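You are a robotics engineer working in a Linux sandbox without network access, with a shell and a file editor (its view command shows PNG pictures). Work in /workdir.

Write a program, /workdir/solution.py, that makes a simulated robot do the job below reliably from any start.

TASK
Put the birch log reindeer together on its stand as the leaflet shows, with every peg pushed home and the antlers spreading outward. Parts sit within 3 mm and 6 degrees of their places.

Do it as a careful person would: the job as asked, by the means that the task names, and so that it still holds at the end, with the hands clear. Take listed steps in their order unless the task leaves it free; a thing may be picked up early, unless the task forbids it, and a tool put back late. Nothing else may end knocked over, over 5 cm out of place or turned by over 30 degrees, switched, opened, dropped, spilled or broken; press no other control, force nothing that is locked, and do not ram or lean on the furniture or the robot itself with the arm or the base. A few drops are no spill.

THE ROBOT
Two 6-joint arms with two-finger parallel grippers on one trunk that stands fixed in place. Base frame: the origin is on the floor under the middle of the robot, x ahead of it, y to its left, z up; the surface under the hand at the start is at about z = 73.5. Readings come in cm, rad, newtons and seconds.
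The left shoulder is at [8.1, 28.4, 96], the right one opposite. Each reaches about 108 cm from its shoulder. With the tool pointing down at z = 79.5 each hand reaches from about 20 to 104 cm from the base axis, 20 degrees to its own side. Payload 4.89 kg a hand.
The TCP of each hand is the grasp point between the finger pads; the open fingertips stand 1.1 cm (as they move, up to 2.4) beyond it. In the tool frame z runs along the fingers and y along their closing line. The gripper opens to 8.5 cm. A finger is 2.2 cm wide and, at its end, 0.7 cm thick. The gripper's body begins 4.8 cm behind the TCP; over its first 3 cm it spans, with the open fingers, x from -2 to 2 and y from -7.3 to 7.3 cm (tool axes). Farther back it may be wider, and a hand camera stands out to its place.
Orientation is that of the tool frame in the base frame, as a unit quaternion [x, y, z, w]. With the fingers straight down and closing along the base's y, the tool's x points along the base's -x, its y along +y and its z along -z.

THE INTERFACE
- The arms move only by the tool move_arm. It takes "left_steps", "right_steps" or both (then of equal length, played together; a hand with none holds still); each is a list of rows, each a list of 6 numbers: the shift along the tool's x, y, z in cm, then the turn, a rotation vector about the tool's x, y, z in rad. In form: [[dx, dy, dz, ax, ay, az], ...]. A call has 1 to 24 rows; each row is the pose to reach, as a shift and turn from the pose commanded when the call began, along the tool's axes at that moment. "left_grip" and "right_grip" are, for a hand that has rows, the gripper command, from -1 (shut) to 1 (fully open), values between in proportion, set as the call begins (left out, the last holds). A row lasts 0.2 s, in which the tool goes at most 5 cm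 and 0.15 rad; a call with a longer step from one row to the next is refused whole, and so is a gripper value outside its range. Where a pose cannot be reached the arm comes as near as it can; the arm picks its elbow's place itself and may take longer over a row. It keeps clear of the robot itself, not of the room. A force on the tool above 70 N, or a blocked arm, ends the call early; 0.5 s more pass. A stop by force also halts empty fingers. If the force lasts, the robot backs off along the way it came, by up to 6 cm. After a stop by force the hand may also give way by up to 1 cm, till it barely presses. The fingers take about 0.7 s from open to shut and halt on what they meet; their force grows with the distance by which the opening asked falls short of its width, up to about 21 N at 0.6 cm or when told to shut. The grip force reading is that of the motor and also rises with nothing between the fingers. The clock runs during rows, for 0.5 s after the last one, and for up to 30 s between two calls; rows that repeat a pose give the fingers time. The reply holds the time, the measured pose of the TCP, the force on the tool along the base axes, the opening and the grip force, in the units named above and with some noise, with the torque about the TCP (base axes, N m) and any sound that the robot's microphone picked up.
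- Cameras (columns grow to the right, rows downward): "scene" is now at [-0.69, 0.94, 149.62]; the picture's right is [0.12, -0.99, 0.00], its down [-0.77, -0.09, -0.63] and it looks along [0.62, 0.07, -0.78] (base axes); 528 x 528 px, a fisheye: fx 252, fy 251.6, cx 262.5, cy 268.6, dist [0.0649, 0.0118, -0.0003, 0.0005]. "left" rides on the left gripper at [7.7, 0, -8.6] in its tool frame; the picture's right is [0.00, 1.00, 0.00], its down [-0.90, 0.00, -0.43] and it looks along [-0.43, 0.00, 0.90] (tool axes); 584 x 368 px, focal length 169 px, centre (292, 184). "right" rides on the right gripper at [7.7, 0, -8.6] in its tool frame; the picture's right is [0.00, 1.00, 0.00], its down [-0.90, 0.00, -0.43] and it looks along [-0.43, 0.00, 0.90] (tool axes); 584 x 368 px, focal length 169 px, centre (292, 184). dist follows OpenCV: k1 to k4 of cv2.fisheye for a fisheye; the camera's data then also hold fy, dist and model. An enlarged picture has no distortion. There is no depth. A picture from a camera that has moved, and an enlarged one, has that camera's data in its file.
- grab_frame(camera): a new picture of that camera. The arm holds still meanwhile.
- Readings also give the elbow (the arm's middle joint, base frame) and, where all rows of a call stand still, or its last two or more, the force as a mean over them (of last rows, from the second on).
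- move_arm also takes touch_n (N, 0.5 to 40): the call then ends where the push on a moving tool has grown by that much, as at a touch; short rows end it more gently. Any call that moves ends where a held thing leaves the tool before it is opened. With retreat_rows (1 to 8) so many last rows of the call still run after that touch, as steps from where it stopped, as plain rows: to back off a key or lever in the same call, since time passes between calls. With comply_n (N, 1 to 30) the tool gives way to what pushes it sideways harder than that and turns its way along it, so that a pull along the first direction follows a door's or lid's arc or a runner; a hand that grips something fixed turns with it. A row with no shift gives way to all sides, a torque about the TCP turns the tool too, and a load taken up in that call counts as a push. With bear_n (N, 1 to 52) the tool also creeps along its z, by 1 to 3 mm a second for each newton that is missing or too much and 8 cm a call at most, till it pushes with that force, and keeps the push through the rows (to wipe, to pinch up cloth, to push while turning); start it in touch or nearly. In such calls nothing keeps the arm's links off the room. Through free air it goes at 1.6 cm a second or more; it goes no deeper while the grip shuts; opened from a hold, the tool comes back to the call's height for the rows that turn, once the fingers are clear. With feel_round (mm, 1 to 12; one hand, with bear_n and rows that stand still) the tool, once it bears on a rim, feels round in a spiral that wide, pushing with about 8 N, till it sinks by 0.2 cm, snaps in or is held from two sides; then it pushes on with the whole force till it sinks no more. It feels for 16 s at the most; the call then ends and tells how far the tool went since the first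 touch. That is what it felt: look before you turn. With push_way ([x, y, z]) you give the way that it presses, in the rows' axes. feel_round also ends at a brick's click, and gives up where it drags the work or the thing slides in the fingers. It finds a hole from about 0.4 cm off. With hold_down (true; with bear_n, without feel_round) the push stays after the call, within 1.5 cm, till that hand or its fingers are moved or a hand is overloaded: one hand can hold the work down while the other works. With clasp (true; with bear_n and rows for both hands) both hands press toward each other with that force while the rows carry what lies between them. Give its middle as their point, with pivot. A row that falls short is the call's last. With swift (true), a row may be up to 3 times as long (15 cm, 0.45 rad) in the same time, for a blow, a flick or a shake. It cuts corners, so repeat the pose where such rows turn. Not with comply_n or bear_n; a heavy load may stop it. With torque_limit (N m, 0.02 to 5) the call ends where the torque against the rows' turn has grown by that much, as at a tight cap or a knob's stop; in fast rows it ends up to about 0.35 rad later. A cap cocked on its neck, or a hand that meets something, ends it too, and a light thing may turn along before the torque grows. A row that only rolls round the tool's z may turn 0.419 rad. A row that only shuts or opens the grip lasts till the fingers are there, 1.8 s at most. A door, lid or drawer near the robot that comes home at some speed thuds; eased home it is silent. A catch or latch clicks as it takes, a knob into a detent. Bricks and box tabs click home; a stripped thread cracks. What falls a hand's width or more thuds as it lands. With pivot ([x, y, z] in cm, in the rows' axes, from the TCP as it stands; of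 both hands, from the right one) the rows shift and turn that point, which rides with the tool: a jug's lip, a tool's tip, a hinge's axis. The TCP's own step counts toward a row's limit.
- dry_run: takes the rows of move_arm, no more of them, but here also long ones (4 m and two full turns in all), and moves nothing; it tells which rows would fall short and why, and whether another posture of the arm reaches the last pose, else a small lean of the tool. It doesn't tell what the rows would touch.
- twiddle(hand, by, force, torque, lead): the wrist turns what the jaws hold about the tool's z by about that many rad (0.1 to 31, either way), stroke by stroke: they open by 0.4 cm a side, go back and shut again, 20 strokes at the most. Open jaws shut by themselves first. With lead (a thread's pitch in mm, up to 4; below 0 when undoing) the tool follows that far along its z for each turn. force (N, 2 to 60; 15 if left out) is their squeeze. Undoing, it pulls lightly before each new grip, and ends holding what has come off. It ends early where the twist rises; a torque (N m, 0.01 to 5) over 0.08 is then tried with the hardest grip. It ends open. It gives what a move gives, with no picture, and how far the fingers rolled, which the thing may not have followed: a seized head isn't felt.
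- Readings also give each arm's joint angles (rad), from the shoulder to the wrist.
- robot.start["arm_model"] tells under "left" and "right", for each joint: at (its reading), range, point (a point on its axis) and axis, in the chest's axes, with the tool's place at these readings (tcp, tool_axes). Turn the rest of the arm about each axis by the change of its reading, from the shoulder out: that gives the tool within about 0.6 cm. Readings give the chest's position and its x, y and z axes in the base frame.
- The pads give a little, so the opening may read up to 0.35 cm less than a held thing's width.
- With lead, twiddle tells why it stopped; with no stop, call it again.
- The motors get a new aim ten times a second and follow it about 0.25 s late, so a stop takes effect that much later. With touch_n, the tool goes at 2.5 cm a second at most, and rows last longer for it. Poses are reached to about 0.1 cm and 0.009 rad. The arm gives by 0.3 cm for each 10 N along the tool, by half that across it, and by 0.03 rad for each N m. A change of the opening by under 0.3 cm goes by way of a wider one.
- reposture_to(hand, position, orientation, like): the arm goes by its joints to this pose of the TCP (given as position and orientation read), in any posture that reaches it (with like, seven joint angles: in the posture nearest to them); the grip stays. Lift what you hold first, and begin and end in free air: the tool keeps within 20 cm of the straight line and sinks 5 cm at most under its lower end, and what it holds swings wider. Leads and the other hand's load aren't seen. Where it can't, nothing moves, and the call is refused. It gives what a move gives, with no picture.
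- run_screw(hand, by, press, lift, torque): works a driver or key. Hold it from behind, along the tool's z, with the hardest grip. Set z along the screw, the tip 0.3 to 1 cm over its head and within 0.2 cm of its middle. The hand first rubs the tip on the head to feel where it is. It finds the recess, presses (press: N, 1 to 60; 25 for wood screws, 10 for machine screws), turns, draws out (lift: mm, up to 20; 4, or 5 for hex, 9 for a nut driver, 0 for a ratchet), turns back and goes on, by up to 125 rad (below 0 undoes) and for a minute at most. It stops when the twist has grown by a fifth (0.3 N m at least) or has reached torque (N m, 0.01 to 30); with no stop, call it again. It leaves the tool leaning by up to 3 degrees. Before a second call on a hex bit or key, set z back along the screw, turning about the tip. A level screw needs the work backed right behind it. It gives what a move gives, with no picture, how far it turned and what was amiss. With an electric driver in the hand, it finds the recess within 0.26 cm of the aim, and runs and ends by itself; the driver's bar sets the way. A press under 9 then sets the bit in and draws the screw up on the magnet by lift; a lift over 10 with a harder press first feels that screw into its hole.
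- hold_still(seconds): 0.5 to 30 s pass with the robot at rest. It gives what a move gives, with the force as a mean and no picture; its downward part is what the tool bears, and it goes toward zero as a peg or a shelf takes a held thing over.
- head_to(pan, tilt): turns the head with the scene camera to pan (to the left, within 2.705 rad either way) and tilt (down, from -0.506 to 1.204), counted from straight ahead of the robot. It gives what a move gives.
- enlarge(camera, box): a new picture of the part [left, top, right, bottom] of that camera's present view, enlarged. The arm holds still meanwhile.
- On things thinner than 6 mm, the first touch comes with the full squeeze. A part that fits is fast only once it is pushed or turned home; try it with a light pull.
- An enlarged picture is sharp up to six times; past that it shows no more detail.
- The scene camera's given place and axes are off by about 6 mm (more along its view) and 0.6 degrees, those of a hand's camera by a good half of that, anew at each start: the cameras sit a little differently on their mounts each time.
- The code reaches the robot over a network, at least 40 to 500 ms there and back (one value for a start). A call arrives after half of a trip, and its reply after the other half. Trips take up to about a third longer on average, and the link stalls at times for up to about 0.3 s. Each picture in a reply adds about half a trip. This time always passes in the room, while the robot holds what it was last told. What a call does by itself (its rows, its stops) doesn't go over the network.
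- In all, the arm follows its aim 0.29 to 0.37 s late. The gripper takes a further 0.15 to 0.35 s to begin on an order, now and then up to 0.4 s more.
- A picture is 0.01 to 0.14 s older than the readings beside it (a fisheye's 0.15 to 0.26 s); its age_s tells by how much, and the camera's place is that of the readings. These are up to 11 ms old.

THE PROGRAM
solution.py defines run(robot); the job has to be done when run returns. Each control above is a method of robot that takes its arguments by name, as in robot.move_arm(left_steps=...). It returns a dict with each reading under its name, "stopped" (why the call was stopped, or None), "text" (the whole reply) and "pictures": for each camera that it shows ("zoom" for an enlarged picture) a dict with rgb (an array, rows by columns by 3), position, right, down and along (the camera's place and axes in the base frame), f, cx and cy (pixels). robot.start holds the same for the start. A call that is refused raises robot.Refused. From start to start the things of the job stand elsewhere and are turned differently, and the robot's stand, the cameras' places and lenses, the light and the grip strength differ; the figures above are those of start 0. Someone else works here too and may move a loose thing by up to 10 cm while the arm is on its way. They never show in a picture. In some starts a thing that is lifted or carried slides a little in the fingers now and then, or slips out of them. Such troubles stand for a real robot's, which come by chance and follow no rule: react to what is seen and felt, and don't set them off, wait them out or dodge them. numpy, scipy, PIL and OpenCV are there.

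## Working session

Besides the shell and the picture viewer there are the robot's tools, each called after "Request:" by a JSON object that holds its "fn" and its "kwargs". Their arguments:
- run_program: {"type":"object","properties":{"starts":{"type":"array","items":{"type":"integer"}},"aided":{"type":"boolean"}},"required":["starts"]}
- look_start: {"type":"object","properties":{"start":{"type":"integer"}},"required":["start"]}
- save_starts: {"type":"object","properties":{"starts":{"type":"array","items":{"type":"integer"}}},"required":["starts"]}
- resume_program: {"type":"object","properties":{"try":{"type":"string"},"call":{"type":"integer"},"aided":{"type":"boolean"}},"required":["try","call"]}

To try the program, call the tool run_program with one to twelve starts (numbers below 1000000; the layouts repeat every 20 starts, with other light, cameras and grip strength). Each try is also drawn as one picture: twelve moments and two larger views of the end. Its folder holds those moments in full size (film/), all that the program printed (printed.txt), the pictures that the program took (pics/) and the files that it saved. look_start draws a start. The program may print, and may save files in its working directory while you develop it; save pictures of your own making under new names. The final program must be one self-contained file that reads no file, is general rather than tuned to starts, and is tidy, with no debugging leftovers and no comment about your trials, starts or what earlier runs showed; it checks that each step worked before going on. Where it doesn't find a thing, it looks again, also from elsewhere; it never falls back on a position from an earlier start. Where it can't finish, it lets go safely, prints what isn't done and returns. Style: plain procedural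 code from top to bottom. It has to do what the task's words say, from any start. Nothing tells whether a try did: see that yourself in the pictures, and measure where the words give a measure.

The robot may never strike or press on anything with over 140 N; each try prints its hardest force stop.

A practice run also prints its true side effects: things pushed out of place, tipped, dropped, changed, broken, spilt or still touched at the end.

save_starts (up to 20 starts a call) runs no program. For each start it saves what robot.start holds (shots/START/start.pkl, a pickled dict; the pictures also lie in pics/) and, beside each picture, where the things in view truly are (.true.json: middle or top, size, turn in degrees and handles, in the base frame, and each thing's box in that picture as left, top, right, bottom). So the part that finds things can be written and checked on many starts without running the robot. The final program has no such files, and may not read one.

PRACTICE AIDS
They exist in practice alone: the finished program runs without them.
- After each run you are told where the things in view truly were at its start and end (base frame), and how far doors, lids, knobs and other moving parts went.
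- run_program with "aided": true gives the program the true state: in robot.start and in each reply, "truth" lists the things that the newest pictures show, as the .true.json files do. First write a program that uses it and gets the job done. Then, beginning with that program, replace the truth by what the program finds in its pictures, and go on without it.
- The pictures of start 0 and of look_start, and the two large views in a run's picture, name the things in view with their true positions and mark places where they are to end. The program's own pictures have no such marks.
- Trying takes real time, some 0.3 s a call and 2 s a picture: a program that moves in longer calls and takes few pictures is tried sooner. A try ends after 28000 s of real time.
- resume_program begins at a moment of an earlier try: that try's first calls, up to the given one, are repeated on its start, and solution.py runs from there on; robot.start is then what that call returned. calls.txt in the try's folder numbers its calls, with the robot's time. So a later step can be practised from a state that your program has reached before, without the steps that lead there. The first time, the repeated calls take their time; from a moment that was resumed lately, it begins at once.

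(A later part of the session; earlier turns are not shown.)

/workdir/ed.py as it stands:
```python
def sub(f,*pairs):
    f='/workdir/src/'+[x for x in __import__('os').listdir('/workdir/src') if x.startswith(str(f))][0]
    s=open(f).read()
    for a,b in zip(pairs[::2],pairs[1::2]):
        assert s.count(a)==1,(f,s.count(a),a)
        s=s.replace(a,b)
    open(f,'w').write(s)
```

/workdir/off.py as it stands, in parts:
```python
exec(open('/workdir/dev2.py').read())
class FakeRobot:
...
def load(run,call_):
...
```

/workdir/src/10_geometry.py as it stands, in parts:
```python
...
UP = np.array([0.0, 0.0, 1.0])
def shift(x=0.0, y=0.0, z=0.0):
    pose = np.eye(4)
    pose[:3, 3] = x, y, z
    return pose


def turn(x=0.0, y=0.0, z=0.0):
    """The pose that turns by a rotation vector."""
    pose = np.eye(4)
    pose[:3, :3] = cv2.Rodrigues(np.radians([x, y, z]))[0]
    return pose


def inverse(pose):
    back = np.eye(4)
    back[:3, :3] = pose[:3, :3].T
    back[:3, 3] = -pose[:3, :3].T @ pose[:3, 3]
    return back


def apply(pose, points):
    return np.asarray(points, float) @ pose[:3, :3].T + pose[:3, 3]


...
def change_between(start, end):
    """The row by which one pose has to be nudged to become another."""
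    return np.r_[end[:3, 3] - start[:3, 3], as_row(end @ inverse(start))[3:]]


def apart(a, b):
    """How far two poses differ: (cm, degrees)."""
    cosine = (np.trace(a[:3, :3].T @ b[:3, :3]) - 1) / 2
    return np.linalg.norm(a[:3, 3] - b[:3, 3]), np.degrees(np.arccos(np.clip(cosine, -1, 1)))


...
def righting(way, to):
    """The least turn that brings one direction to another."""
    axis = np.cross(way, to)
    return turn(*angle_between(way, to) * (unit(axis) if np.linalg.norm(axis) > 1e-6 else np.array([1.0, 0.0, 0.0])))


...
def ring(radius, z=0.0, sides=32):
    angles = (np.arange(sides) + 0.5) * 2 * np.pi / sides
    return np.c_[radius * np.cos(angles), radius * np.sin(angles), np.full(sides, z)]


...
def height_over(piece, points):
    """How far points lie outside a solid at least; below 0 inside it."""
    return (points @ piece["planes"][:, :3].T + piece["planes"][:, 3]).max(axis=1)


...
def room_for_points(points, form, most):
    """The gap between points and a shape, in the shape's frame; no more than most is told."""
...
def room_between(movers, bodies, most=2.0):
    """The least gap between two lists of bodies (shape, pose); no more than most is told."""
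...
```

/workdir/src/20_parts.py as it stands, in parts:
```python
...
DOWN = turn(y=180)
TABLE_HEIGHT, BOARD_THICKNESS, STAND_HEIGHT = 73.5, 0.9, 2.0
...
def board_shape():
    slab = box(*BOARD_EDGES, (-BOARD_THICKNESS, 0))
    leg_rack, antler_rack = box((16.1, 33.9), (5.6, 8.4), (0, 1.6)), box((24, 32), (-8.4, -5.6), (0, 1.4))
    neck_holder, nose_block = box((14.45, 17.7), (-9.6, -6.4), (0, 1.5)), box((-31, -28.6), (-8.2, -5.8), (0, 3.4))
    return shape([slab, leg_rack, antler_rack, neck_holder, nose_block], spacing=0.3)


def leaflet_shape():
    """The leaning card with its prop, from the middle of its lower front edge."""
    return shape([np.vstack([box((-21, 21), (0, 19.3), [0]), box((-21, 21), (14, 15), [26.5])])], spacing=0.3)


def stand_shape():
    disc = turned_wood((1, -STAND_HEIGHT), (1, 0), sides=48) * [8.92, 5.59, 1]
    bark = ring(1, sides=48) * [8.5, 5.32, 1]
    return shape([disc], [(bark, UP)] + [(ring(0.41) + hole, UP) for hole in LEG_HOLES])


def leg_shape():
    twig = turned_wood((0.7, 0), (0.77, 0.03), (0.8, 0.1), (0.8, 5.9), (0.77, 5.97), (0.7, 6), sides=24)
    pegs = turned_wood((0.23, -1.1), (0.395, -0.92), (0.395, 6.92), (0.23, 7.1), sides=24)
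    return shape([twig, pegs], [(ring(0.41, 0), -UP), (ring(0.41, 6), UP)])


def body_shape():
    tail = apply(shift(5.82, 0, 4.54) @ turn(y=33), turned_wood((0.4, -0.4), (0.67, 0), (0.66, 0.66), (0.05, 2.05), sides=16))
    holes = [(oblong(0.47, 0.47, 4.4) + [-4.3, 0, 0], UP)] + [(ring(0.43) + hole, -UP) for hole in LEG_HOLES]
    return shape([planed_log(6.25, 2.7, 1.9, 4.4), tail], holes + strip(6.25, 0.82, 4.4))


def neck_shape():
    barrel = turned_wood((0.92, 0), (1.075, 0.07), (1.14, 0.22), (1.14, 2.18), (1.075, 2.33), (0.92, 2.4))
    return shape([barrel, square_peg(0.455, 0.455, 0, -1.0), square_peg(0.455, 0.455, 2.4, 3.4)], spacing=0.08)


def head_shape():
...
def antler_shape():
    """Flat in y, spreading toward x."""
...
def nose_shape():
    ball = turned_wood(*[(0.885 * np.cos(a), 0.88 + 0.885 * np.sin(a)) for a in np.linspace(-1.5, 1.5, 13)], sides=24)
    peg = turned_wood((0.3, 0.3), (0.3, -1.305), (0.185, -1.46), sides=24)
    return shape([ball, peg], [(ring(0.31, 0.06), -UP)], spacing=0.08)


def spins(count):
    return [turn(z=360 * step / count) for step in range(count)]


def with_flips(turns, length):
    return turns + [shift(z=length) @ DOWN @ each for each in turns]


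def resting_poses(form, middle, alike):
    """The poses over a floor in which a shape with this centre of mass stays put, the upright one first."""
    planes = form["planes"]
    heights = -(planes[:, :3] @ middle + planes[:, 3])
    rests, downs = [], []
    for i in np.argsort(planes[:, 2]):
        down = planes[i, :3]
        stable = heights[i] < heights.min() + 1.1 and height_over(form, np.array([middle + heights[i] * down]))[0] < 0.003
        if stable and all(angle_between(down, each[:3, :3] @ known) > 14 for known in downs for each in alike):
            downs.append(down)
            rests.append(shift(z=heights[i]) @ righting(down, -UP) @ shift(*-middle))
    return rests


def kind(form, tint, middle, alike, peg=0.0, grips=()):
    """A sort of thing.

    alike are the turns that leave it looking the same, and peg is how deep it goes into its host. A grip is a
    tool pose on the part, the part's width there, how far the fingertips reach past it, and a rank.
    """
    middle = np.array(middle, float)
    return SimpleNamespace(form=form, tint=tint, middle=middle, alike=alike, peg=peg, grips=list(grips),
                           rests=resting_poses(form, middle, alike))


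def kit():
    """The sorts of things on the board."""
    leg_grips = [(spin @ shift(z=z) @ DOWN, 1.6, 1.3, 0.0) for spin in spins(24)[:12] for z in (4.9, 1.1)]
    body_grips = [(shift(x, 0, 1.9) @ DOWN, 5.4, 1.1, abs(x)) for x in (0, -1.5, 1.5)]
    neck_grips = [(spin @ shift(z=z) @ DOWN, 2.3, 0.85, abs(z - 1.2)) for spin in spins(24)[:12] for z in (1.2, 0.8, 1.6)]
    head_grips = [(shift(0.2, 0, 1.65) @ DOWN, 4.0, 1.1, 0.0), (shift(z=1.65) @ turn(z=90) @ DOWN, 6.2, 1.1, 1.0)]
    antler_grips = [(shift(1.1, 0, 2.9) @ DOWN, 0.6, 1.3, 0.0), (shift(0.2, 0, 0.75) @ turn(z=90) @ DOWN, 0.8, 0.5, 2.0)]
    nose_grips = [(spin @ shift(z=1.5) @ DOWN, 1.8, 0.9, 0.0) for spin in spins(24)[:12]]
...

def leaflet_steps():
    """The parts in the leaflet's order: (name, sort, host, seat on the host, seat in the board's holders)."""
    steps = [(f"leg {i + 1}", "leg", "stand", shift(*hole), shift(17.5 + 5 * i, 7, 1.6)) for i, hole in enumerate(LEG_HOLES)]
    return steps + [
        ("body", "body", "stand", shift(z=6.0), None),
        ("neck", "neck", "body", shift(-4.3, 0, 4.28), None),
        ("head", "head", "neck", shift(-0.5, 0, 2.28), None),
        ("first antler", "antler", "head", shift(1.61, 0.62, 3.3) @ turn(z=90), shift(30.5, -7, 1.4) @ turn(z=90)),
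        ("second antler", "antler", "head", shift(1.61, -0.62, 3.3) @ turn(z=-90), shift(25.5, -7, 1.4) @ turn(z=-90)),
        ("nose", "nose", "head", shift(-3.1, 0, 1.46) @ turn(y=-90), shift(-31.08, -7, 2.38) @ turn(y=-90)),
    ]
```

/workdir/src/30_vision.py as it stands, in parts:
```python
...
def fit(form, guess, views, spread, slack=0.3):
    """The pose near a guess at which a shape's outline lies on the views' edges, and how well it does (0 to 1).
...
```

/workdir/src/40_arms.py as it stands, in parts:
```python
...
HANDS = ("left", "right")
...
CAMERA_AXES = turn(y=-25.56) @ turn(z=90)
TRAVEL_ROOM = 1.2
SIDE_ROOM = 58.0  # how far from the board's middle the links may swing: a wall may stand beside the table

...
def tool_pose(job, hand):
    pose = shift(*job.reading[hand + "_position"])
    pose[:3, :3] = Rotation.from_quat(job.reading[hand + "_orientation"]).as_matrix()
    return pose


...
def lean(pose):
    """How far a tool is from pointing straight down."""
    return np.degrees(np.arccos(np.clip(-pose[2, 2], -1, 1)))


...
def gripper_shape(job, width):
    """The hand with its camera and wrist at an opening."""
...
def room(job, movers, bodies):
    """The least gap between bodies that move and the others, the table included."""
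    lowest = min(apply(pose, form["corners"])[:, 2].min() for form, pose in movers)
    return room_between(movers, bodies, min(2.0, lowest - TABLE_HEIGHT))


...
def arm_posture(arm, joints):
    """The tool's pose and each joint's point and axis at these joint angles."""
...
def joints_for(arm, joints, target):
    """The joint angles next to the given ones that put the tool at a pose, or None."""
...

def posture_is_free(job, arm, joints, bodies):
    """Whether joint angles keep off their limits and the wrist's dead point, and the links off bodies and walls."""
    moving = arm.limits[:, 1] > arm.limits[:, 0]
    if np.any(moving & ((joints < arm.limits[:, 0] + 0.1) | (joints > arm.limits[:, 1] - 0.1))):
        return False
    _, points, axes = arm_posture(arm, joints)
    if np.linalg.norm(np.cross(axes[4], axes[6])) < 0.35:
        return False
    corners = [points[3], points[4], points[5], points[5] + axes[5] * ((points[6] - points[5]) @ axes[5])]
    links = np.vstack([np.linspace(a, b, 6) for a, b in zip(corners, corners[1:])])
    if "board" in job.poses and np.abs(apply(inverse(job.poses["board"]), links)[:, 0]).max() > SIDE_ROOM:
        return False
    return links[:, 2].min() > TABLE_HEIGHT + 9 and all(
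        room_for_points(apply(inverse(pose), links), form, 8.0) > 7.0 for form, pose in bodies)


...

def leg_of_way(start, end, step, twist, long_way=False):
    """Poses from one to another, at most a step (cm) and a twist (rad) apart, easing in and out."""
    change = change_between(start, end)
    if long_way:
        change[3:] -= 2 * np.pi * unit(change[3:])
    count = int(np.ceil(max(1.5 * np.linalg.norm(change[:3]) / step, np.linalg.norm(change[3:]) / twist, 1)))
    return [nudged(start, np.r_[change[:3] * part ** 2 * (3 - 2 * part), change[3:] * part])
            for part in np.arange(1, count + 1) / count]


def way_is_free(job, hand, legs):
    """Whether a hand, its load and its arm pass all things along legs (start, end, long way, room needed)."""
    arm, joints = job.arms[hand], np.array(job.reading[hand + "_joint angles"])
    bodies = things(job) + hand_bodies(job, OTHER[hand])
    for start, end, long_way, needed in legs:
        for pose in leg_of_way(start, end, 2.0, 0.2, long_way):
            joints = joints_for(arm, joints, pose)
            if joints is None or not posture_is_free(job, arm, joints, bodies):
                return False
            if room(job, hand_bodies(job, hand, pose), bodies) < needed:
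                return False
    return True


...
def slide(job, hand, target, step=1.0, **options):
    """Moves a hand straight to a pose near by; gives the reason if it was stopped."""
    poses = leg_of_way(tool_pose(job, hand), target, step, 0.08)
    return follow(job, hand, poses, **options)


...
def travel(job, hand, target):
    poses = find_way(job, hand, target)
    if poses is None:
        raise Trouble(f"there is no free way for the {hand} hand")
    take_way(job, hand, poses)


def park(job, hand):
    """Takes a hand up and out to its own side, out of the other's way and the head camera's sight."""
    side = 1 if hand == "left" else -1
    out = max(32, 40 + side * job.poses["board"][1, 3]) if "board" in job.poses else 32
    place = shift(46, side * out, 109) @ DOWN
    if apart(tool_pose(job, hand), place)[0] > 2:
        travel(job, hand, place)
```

```bash
cd /workdir; cat > t16.py <<'E'
import sys
runs=sys.argv[1:]
exec(open('/workdir/dev2.py').read())
class J: grippers={}
K=kit(); ST={s[0]:s for s in leaflet_steps()}
def form(n): return K[ST[n][1] if n in ST else n].form
for r in runs:
    D=pickle.load(open(f'/workdir/runs/{r}/dbg.pkl','rb'))
    def view(i,name,extra):
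        v=dict(D['views'][i]); v['image']=cv2.imdecode(v['jpg'],1).astype(np.float32)
        v['hiders']=[(gripper_shape(J,w),T) for w,T in v['hands']]+[(form(n),T) for n,T in v['poses'].items() if n!=name]+extra
        return v
    seen=set(); held=None
    print(r)
    for f in D['fits']:
        ids=tuple(i for i,_ in f['views'])
        if f['name']=='nose' and len(ids)==2 and np.abs(f['views'][0][1]-np.eye(4)).max()>0: held=f['pose']
        P=D['views'][ids[0]]['poses']
        if f['name']=='head' and len(ids)==2 and held is not None and 'nose' not in P and ids not in seen:
            seen.add(ids)
            nose=D['views'][ids[0]]['tool']@held
            vs=[view(i,'head',[(form('nose'),nose)]) for i in ids]
            plan=P['stand']@ST['body'][3]@ST['neck'][3]@ST['head'][3]
            out=-plan[:3,0]
            res=[fit(form('head'),shift(*(-g*out+0.2*g*UP))@plan,vs,(0.15,0.15,0.1,3,3,3),0.15) for g in (0,.25,.5,.75,1,1.25,1.5)]
            p,s=max(res,key=lambda x:x[1])
            t=[t for t in D['views'][ids[1]]['truth'] if 'head' in t['name']][0]
            c=apply(p,[0,0,1.65]); rel=inverse(p@ST['nose'][3])@nose
            print(ids,np.round([x[1] for x in res],2),np.round(c,2),np.round(np.degrees(change_between(plan,p)[3:]),1),'T',t['centre'],t['yaw'],t['tilt'],'rel',np.round(rel[:3,3],2))
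E
python t16.py 021_start1 022_start3 022_start7 022_start10 | sed 's/  */ /g; s/0\.\([0-9]\)/.\1/g'
```

```text
021_start1
(113, 114) [.83 .83 .73 .41 .42 .39 .38] [42.55 4.73 9.59] [ .3 .3 -.2] T [42.5, 4.7, 9.6] -9.0 0 rel [ .22 -0. 3.57]
(115, 116) [.78 .78 .65 .44 .43 .41 .41] [42.55 4.73 9.58] [ .2 .2 -.2] T [42.5, 4.7, 9.6] -9.0 0 rel [-.01 -.11 2.76]
(117, 118) [.66 .7 .75 .68 .39 .37 .38] [42.56 4.34 9.67] [-1.7 .2 .1] T [42.5, 4.3, 9.7] -9.0 2 rel [-.01 .01 1.44]
(119, 120) [.4 .56 .61 .62 .73 .48 .43] [42.58 3.76 9.78] [-4.2 .4 -.1] T [42.6, 3.8, 9.8] -9.0 5 rel [.04 .01 1.38]
(121, 122) [.33 .34 .48 .53 .56 .65 .7 ] [42.65 3.33 9.94] [-3.8 .7 1. ] T [42.6, 3.3, 9.9] -89.0 4 rel [-.12 .01 1.37]
(123, 124) [.78 .79 .67 .42 .37 .35 .39] [42.58 4.65 9.58] [.2 .2 .2] T [42.6, 4.6, 9.6] -9.0 0 rel [-.02 .01 2.36]
(125, 126) [.77 .78 .69 .44 .42 .38 .39] [42.58 4.64 9.59] [.1 .2 .1] T [42.6, 4.6, 9.6] -9.0 0 rel [.09 .02 2.73]
(127, 128) [.77 .78 .59 .39 .36 .38 .36] [42.59 4.78 9.58] [.2 .3 .6] T [42.6, 4.8, 9.6] -9.0 0 rel [ .02 -.03 .86]
(129, 130) [.79 .79 .7 .4 .39 .39 .37] [42.59 4.8 9.57] [.3 .2 .6] T [42.6, 4.8, 9.6] -9.0 0 rel [ .02 -.02 .47]
(131, 132) [.77 .78 .71 .45 .42 .37 .39] [42.56 4.65 9.59] [ .3 .3 -.9] T [42.5, 4.6, 9.6] -91.0 0 rel [ .02 -.06 .15]
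(133, 134) [.76 .77 .68 .41 .41 .38 .38] [42.56 4.69 9.57] [.2 .2 .2] T [42.5, 4.7, 9.6] -9.0 0 rel [-.06 .01 2.73]
(135, 136) [.77 .77 .69 .41 .4 .4 .37] [42.55 4.69 9.58] [.3 .2 .3] T [42.5, 4.7, 9.6] -9.0 0 rel [ .04 -.04 1.06]
(137, 138) [.78 .78 .69 .41 .4 .39 .37] [42.55 4.71 9.56] [.4 .3 .2] T [42.5, 4.7, 9.6] -9.0 0 rel [ .05 -.03 .49]
(139, 140) [.71 .76 .76 .7 .44 .4 .37] [42.52 4.33 9.64] [ .1 .2 -.5] T [42.5, 4.3, 9.7] -91.0 0 rel [ .03 -.06 .17]
022_start3
(108, 109) [.69 .45 .35 .3 .29 .25 .24] [47.62 -.15 9.58] [-.6 .2 -.1] T [47.6, -.1, 9.6] -89.0 0 rel [ .23 -.2 3.66]
(110, 111) [.74 .46 .42 .39 .36 .32 .27] [47.6 -.14 9.59] [-.7 .3 .1] T [47.6, -.1, 9.6] -89.0 0 rel [.09 .1 2.74]
(112, 113) [.76 .75 .67 .44 .37 .34 .37] [47.59 -.47 9.63] [-.8 .3 -.4] T [47.6, -.4, 9.6] -9.0 0 rel [-.02 .01 1.43]
(114, 115) [.73 .73 .45 .4 .36 .34 .31] [47.64 -.33 9.57] [-.6 .4 -.6] T [47.6, -.3, 9.6] -9.0 0 rel [ .05 -.21 2.83]
(116, 117) [.55 .67 .75 .56 .44 .37 .38] [47.56 -.79 9.7 ] [-1.9 .4 -.8] T [47.6, -.8, 9.7] -9.0 1 rel [-.06 .05 1.49]
(118, 119) [.47 .52 .52 .77 .76 .32 .32] [47.4 -1.22 9.79] [-4.1 -0. -.3] T [47.4, -1.2, 9.8] -9.0 4 rel [.02 .06 1.44]
(120, 121) [.48 .48 .41 .43 .48 .77 .76] [47.48 -1.75 9.93] [-3. 1. -1.9] T [47.4, -1.7, 9.9] -91.0 3 rel [-.22 -.01 1.44]
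(143, 144) [.72 .72 .46 .35 .35 .18 .14] [47.53 -.31 9.57] [-.3 .3 .4] T [47.5, -.3, 9.6] -89.0 0 rel [.29 .05 3.33]
(145, 146) [.72 .72 .47 .42 .43 .23 .15] [47.51 -.3 9.58] [-.4 .2 .5] T [47.5, -.3, 9.6] -89.0 0 rel [-.05 -.02 2.88]
(147, 148) [.73 .73 .48 .42 .42 .23 .18] [47.52 -.3 9.58] [-.6 -0. .5] T [47.5, -.3, 9.6] -89.0 0 rel [ .04 -.02 .84]
(149, 150) [.74 .74 .43 .43 .42 .23 .18] [47.52 -.28 9.58] [-1.1 .1 .2] T [47.5, -.3, 9.6] -89.0 1 rel [-.02 -.04 .6 ]
(151, 152) [.73 .73 .73 .42 .42 .39 .18] [47.51 -.36 9.6 ] [-.3 -0. -.3] T [47.5, -.4, 9.6] -9.0 0 rel [-.04 .01 -.03]
022_start7
(110, 111) [.76 .7 .4 .36 .4 .36 .32] [42.5 14.82 9.56] [-.4 .1 -.8] T [42.6, 14.8, 9.6] -9.0 0 rel [ .03 -.15 3.39]
(112, 113) [.81 .63 .49 .46 .4 .36 .39] [42.54 14.83 9.53] [-.6 .5 -.6] T [42.6, 14.8, 9.6] -9.0 0 rel [-0. -.01 .99]
(114, 115) [.81 .59 .52 .51 .4 .38 .43] [42.5 14.86 9.56] [-2.2 0. .8] T [42.5, 14.8, 9.6] -88.0 2 rel [-.04 .03 .46]
(116, 117) [.83 .75 .56 .5 .5 .43 .41] [42.46 14.77 9.56] [-.7 -.1 2.3] T [42.5, 14.8, 9.6] -87.0 0 rel [-.07 .02 -.06]
022_start10
(117, 118) [.82 .65 .47 .39 .36 .32 .32] [42.48 14.89 9.65] [-.2 .1 -.3] T [42.5, 14.9, 9.6] -9.0 0 rel [.07 .17 3.75]
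(119, 120) [.82 .54 .49 .44 .43 .37 .35] [42.49 14.89 9.64] [-.3 .1 -.2] T [42.5, 14.9, 9.6] -9.0 0 rel [-.01 .01 2.68]
(121, 122) [.85 .72 .53 .45 .39 .38 .38] [42.47 14.86 9.65] [ .3 -0. .7] T [42.5, 14.9, 9.6] -89.0 1 rel [ .04 -.02 1.09]
(123, 124) [.86 .77 .56 .49 .41 .38 .38] [42.45 14.86 9.66] [ .3 -.1 1.1] T [42.5, 14.9, 9.6] -88.0 1 rel [ .02 -.02 .57]
(125, 126) [.78 .87 .6 .53 .49 .42 .41] [42.48 14.71 9.67] [ .8 -.1 -.4] T [42.5, 14.7, 9.6] -9.0 1 rel [-.05 -.02 -.05]
```

```bash
cd /workdir; cat > t17.py <<'E'
import re,glob,numpy as np
np.set_printoptions(precision=2,suppress=True,linewidth=200)
res={}
for f in sorted(glob.glob('runs/02[12]*/log.txt')):
    prev={}; part=None; n=0
    for l in open(f):
        m=re.search(r' mount (.*)',l)
        if m and '!!' not in l: part=m.group(1).split()[-1] if 'leg' not in l else 'leg'
        m=re.search(r'move (\w+) (\d+) (\{.*?\}) \[(.*?)\]',l)
        if m:
            p=np.array(m.group(4).split(),float); h=m.group(1)
            if "'touch_n': 3}" in m.group(3): n+=1
            elif ("'touch_n': 6.0" in m.group(3) or "'touch_n': 2.0" in m.group(3)) and h in prev:
                d=p-prev[h]
                if part=='nose': print(f[5:16],'settles',n,d[:3],d[3:])
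                else: res.setdefault(part,[]).append((n,-d[2],np.hypot(d[0],d[1])))
                n=0
            prev[h]=p
for k,v in res.items():
    v=np.array(v); print(k,len(v),'settles',v[:,0].mean().round(1),'caught',(v[:,1]<0.7).sum(),'lateral',np.percentile(v[:,2],[25,50,75,95]))
E
python t17.py | grep -v "settles 0"
```

```text
021_start0/ settles 3 [ 0.03 -0.67 -0.04] [0. 0. 0.]
021_start1/ settles 4 [ 0.   -0.55 -0.03] [0. 0. 0.]
021_start1/ settles 4 [-0.03 -0.59  0.01] [-0.13  0.   -0.01]
021_start1/ settles 1 [-0.01 -0.6   0.05] [0. 0. 0.]
022_start10 settles 1 [-0.1  -0.62  0.13] [0.   0.13 0.  ]
022_start3/ settles 2 [ 0.03 -0.53 -0.02] [0. 0. 0.]
022_start3/ settles 4 [-0.01 -0.63 -0.04] [0. 0. 0.]
022_start3/ settles 4 [ 0.02 -0.94 -0.02] [-0.01 -0.25 -0.07]
022_start4/ settles 2 [ 0.02 -0.71 -0.01] [0. 0. 0.]
022_start6/ settles 3 [-0.08 -0.51 -0.01] [0. 0. 0.]
022_start6/ settles 1 [-0.02 -0.74  0.  ] [0. 0. 0.]
022_start6/ settles 4 [-0.03 -0.73  0.03] [0.13 0.13 0.  ]
022_start6/ settles 2 [ 0.01 -0.55  0.01] [0. 0. 0.]
022_start7/ settles 1 [ 0.   -0.68  0.01] [0. 0. 0.]
022_start8/ settles 4 [ 0.   -0.67  0.03] [0.   0.   0.16]
022_start9/ settles 4 [-0.05 -0.6   0.04] [0. 0. 0.]
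leg 67 settles 3.1 caught 27 lateral [0.03 0.05 0.07 0.1 ]
body 9 settles 2.4 caught 0 lateral [0.04 0.05 0.07 0.08]
neck 11 settles 2.5 caught 2 lateral [0.05 0.07 0.11 0.14]
head 42 settles 2.9 caught 26 lateral [0.04 0.04 0.06 0.15]
antler 24 settles 3.0 caught 5 lateral [0.03 0.04 0.07 0.14]
```

```bash
cd /workdir; cp -r src src_022; cat > /tmp/e1.py <<'E'
from ed import sub
sub(10,
'''    """How far two poses differ: (cm, degrees)."""
    cosine = (np.trace(a[:3, :3].T @ b[:3, :3]) - 1) / 2
    return np.linalg.norm(a[:3, 3] - b[:3, 3]), np.degrees(np.arccos(np.clip(cosine, -1, 1)))
''','''    """How far poses differ: (cm, degrees)."""
    cosine = ((a[..., :3, :3] * b[..., :3, :3]).sum(axis=(-2, -1)) - 1) / 2
    return np.linalg.norm(a[..., :3, 3] - b[..., :3, 3], axis=-1), np.degrees(np.arccos(np.clip(cosine, -1, 1)))
''')
s=open('/workdir/src/20_parts.py').read()
a=s.index('def spins(count):'); b=s.index('def leaflet_steps():')
s=s[:a]+'''def spins(count):
    return np.array([turn(z=360 * step / count) for step in range(count)])


def with_flips(turns, length):
    return np.vstack([turns, shift(z=length) @ DOWN @ turns])


def poses_on_floor(form, middle, alike, downs):
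    """The poses of a shape over a floor with each of some directions downward, leaving out those that look alike."""
    poses, known = [], np.zeros((0, 3))
    for down in downs:
        if np.all(known @ down < np.cos(np.radians(14))):
            known = np.vstack([known, alike[:, :3, :3] @ down])
            poses.append(shift(z=((form["corners"] - middle) @ down).max()) @ righting(down, -UP) @ shift(*-middle))
    return poses


def resting_poses(form, middle, alike):
    """The poses in which a shape with this centre of mass stays put, upright first, and those in which it may lean."""
    planes = form["planes"][np.argsort(form["planes"][:, 2])]
    heights = -(planes[:, :3] @ middle + planes[:, 3])
    stable = planes[height_over(form, middle + heights[:, None] * planes[:, :3]) < 0.003, :3]
    rests = poses_on_floor(form, middle, alike, stable)
    tilted = [apply(inverse(rest) @ spin @ turn(x=tilt), -UP) - inverse(rest)[:3, 3]
              for tilt in (15, 30) for rest in rests for spin in spins(12)]
    return rests, poses_on_floor(form, middle, alike, [*stable, *tilted])[len(rests):]


def kind(form, tint, middle, alike, peg=0.0, grips=()):
    """A sort of thing.

    alike are the turns that leave it looking the same, and peg is how deep it goes into its host. A grip is a
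    tool pose on the part, the part's width there, how far the fingertips reach past it, and a cost. The tool
    may also be pitched about its closing line, turned half round and set off to the side.
    """
    middle = np.array(middle, float)
    variants = [(turn(y=pitch) @ swap @ shift(x=aside), 0.4 * abs(aside))
                for pitch, swap, aside in product(range(-180, 180, 15), spins(2), (0, -0.6, 0.6))]
    grasps = [(pose @ variant, width, depth, cost + extra) for pose, width, depth, cost in grips for variant, extra in variants]
    rests, leanings = resting_poses(form, middle, alike)
    return SimpleNamespace(form=form, tint=tint, middle=middle, alike=alike, peg=peg, rests=rests, leanings=leanings,
                           grasps=[np.array(column) for column in zip(*grasps)])


def log_grips(radius, axis, top, places, rolls):
    """Grips across a planed log: on its round sides, rolled by these angles, and on its two flats."""
    return [(shift(x, 0, axis) @ turn(x=roll) @ DOWN, 2 * radius, 1.1, abs(x - places[0]) + abs(roll) / 15)
            for x in places for roll in rolls] + [(shift(x, 0, top / 2) @ turn(x=90) @ DOWN, top, 1.1, 2.0) for x in places]


def kit():
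    """The sorts of things on the board."""
    half_round = spins(24)[:12]
    leg_grips = [(spin @ shift(z=z) @ DOWN, 1.6, 1.3, 0.0) for spin in half_round for z in (4.9, 1.1)]
    body_grips = log_grips(2.7, 1.9, 4.4, (0, -1.5, 1.5, -4), (0, -18, 18, -36, 36, -54, 54))
    neck_grips = [(spin @ shift(z=z) @ DOWN, 2.3, 0.85, abs(z - 1.2)) for spin in half_round for z in (1.2, 0.8, 1.6)]
    head_grips = log_grips(2.0, 1.65, 3.3, (0.2, -1.2), (0, -20, 20, -40, 40, -58, 58))
    head_grips += [(shift(z=1.65) @ turn(z=90) @ DOWN, 6.2, 1.1, 1.0)]
    antler_grips = [(shift(1.1, 0, 2.9) @ DOWN, 0.6, 1.3, 0.0), (shift(2.26, 0, 3.99) @ turn(y=-3.4) @ turn(z=90) @ DOWN, 4.25, 0.8, 2.0),
                    (shift(z=1.2) @ turn(z=90) @ DOWN, 0.8, 0.8, 4.0)]
    nose_grips = [(spin @ shift(z=0.88) @ DOWN, 1.8, 0.9, 0.0) for spin in half_round]
    return {
        "board": kind(board_shape(), "dark", (0, 0, 0), spins(1)),
        "leaflet": kind(leaflet_shape(), "bark", (0, 9, 8), spins(1)),
        "stand": kind(stand_shape(), "dark", (0, 0, -1), spins(2)),
        "leg": kind(leg_shape(), "bark", (0, 0, 3), with_flips(spins(24), 6), 1.1, leg_grips),
        "body": kind(body_shape(), "bark", (0, 0, 2.1), spins(1), 1.1, body_grips),
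        "neck": kind(neck_shape(), "red", (0, 0, 1.2), with_flips(spins(4), 2.4), 1.12, neck_grips),
        "head": kind(head_shape(), "bark", (0, 0, 1.65), spins(1), 1.12, head_grips),
        "antler": kind(antler_shape(), "dark", (1.3, 0, 2.7), spins(1), 0.95, antler_grips),
        "nose": kind(nose_shape(), "red", (0, 0, 0.6), spins(24), 1.46, nose_grips),
    }


'''+s[b:]
open('/workdir/src/20_parts.py','w').write(s)
E
python /tmp/e1.py; cat > t18.py <<'E'
exec(open('/workdir/dev2.py').read())
t=time.time(); K=kit(); print(time.time()-t)
for n,k in K.items():
    if k.grasps:
        print(n,len(k.grasps[0]),len(k.rests),len(k.leanings))
        for r in k.rests: print('    down',-r[2,:3].round(2),'h',(r@shift(*k.middle))[2,3].round(2))
E
python t18.py
```

```text
1.6326909065246582
leg 3456 2 4
    down [-0. -0. -1.] h 4.1
    down [-0.26 -0.97  0.  ] h 0.79
body 4608 12 117
    down [-0. -0. -1.] h 2.1
    down [-0.   -0.75 -0.66] h 2.83
    down [-0.    0.75 -0.66] h 2.83
    down [-0.   -0.89 -0.46] h 2.79
    down [-0.    0.89 -0.46] h 2.79
    down [ 0.99 -0.   -0.12] h 6.45
    down [-1. -0. -0.] h 6.25
    down [-0.   -0.93  0.38] h 2.62
    down [-0.    0.93  0.38] h 2.62
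    down [-0.    0.81  0.59] h 2.58
    down [-0.   -0.81  0.59] h 2.58
    down [-0.14 -0.    0.99] h 3.16
neck 5184 4 13
    down [-0. -0. -1.] h 2.2
    down [-0. -1. -0.] h 1.13
    down [-0.71  0.71 -0.  ] h 1.13
    down [ 0.38 -0.92 -0.  ] h 1.13
head 2448 10 122
    down [-0. -0. -1.] h 1.65
    down [-0.   -0.61 -0.79] h 2.0
    down [-0.    0.61 -0.79] h 2.0
    down [-0.   -0.85 -0.52] h 2.0
    down [-0.    0.85 -0.52] h 2.0
    down [-1. -0. -0.] h 3.1
    down [ 1. -0. -0.] h 3.1
    down [-0.22  0.89  0.4 ] h 2.62
    down [-0.22 -0.89  0.4 ] h 2.62
    down [-0. -0.  1.] h 1.65
antler 432 5 90
    down [ 0.77 -0.   -0.64] h 1.58
    down [-0. -1. -0.] h 0.3
    down [-0.  1. -0.] h 0.3
    down [-0.99 -0.    0.11] h 1.38
    down [ 0.81 -0.    0.59] h 3.38
nose 1728 3 8
    down [-0. -0. -1.] h 2.06
    down [-0.48 -0.83 -0.27] h 0.8
    down [0.14 0.14 0.98] h 1.15
```

```bash
cd /workdir; cat > /tmp/e2.py <<'E'
from ed import sub
sub(20,
'''    stable = planes[height_over(form, middle + heights[:, None] * planes[:, :3]) < 0.003, :3]
    rests = poses_on_floor(form, middle, alike, stable)
''','''    stable = []
    for down, height in zip(planes[:, :3], heights):
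        footing = 0.0 if height < heights.min() + 1.2 else 0.8
        if height_over(form, middle + apply(righting(UP, down), ring(footing, height, 8))).max() < 0.003:
            stable.append(down)
    rests = poses_on_floor(form, middle, alike, stable)
''',
'''    tilted = [apply(inverse(rest) @ spin @ turn(x=tilt), -UP) - inverse(rest)[:3, 3]
              for tilt in (15, 30) for rest in rests for spin in spins(12)]
''','''    tilted = [-(turn(x=tilt) @ spin @ rest)[2, :3] for tilt in (15, 30) for rest in rests for spin in spins(12)]
''')

sub(40,
'TRAVEL_ROOM = 1.2\n','TRAVEL_ROOM = 1.7\nLINK_ROOM = 7.0\n',
'''    """How far a tool is from pointing straight down."""
    return np.degrees(np.arccos(np.clip(-pose[2, 2], -1, 1)))''','''    """How far a tool is from pointing straight down."""
    return np.degrees(np.arccos(np.clip(-pose[..., 2, 2], -1, 1)))''',
'return room_between(movers, bodies, min(2.0, lowest - TABLE_HEIGHT))','return room_between(movers, bodies, min(TRAVEL_ROOM + 0.3, lowest - TABLE_HEIGHT))',
)
s=open('/workdir/src/40_arms.py').read()
a=s.index('def posture_is_free('); b=s.index('def leg_of_way(')
s=s[:a]+'''def link_points(arm, joints):
    """Points along the forearm and the wrist."""
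    _, points, axes = arm_posture(arm, joints)
    corners = [points[3], points[4], points[5], points[5] + axes[5] * ((points[6] - points[5]) @ axes[5])]
    return np.vstack([np.linspace(a, b, 6) for a, b in zip(corners, corners[1:])])


def link_room(job, links, bodies):
    """How far the middle of an arm's links keeps from bodies, the table and the walls, up to what is needed."""
    gaps = [room_for_points(apply(inverse(pose), links), form, LINK_ROOM) for form, pose in bodies]
    if "board" in job.poses:
        gaps.append(SIDE_ROOM - np.abs(apply(inverse(job.poses["board"]), links)[:, 0]).max())
    return min(LINK_ROOM, links[:, 2].min() - TABLE_HEIGHT - 2, *gaps)


def posture_margin(job, arm, joints, bodies):
    """By how much a posture lacks room: at the links, the joints' limits and the wrist's dead point. 0 is ample."""
    moving = arm.limits[:, 1] > arm.limits[:, 0]
    to_limits = np.minimum(joints - arm.limits[:, 0], arm.limits[:, 1] - joints)[moving].min()
    axes = arm_posture(arm, joints)[2]
    to_dead_point = np.linalg.norm(np.cross(axes[4], axes[6]))
    return np.minimum([link_room(job, link_points(arm, joints), bodies) / LINK_ROOM, to_limits / 0.1, to_dead_point / 0.35], 1) - 1


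def in_reach(job, hand, pose, bodies):
    """Whether an arm can hold its tool at a pose."""
    arm = job.arms[hand]
    joints = joints_for(arm, arm.at, pose)
    if joints is None:
        return False
    return not posture_margin(job, arm, np.r_[joints[:-1], (joints[-1] + np.pi) % (2 * np.pi) - np.pi], bodies).any()


'''+s[b:]
open('/workdir/src/40_arms.py','w').write(s)
sub(40,
'SIDE_ROOM = 58.0  # how far from the board\'s middle the links may swing: a wall may stand beside the table',
'SIDE_ROOM = 65.0  # from the board\'s middle to where a wall may stand beside the table',
'''    for start, end, long_way, needed in legs:
        for pose in leg_of_way(start, end, 2.0, 0.2, long_way):
            joints = joints_for(arm, joints, pose)
            if joints is None or not posture_is_free(job, arm, joints, bodies):
                return False
''','''    lacking = posture_margin(job, arm, joints, bodies)
    allowed = np.where(lacking < 0, lacking - 0.1, 0)
    for start, end, long_way, needed in legs:
        for pose in leg_of_way(start, end, 2.0, 0.2, long_way):
            joints = joints_for(arm, joints, pose)
            if joints is None or np.any(posture_margin(job, arm, joints, bodies) < allowed):
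                return False
''',
'''        travel(job, hand, place)
''','''        travel(job, hand, place)


def withdraw(job):
    """Lifts both hands off the work and parks them; one that stands in the other's way goes first."""
    for hand in HANDS * 2:
        lifted = shift(z=5) @ tool_pose(job, hand)
        if lifted[2, 3] < TABLE_HEIGHT + 17:
            slide(job, hand, lifted, touch_n=10)
    try:
        park(job, "left")
    except Trouble:
        park(job, "right")
        park(job, "left")
    park(job, "right")
''')
E
python /tmp/e2.py; python t18.py; grep -n "SIDE_ROOM" src/*
```

```text
1.8112149238586426
leg 3456 1 2
    down [-0.26 -0.97  0.  ] h 0.79
body 4608 12 117
    down [-0. -0. -1.] h 2.1
    down [-0.   -0.75 -0.66] h 2.83
    down [-0.    0.75 -0.66] h 2.83
    down [-0.   -0.89 -0.46] h 2.79
    down [-0.    0.89 -0.46] h 2.79
    down [ 0.99 -0.   -0.12] h 6.45
    down [-1. -0. -0.] h 6.25
    down [-0.   -0.93  0.38] h 2.62
    down [-0.    0.93  0.38] h 2.62
    down [-0.    0.81  0.59] h 2.58
    down [-0.   -0.81  0.59] h 2.58
    down [-0.14 -0.    0.99] h 3.16
neck 5184 4 13
    down [-0. -0. -1.] h 2.2
    down [-0. -1. -0.] h 1.13
    down [-0.71  0.71 -0.  ] h 1.13
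    down [ 0.38 -0.92 -0.  ] h 1.13
head 2448 10 122
    down [-0. -0. -1.] h 1.65
    down [-0.   -0.61 -0.79] h 2.0
    down [-0.    0.61 -0.79] h 2.0
    down [-0.   -0.85 -0.52] h 2.0
    down [-0.    0.85 -0.52] h 2.0
    down [-1. -0. -0.] h 3.1
    down [ 1. -0. -0.] h 3.1
    down [-0.22  0.89  0.4 ] h 2.62
    down [-0.22 -0.89  0.4 ] h 2.62
    down [-0. -0.  1.] h 1.65
antler 432 3 54
    down [-0. -1. -0.] h 0.3
    down [-0.  1. -0.] h 0.3
    down [-0.99 -0.    0.11] h 1.38
nose 1728 2 6
    down [-0.48 -0.83 -0.27] h 0.8
    down [0.14 0.14 0.98] h 1.15
src/40_arms.py:12:SIDE_ROOM = 65.0  # from the board's middle to where a wall may stand beside the table
src/40_arms.py:131:        gaps.append(SIDE_ROOM - np.abs(apply(inverse(job.poses["board"]), links)[:, 0]).max())
```

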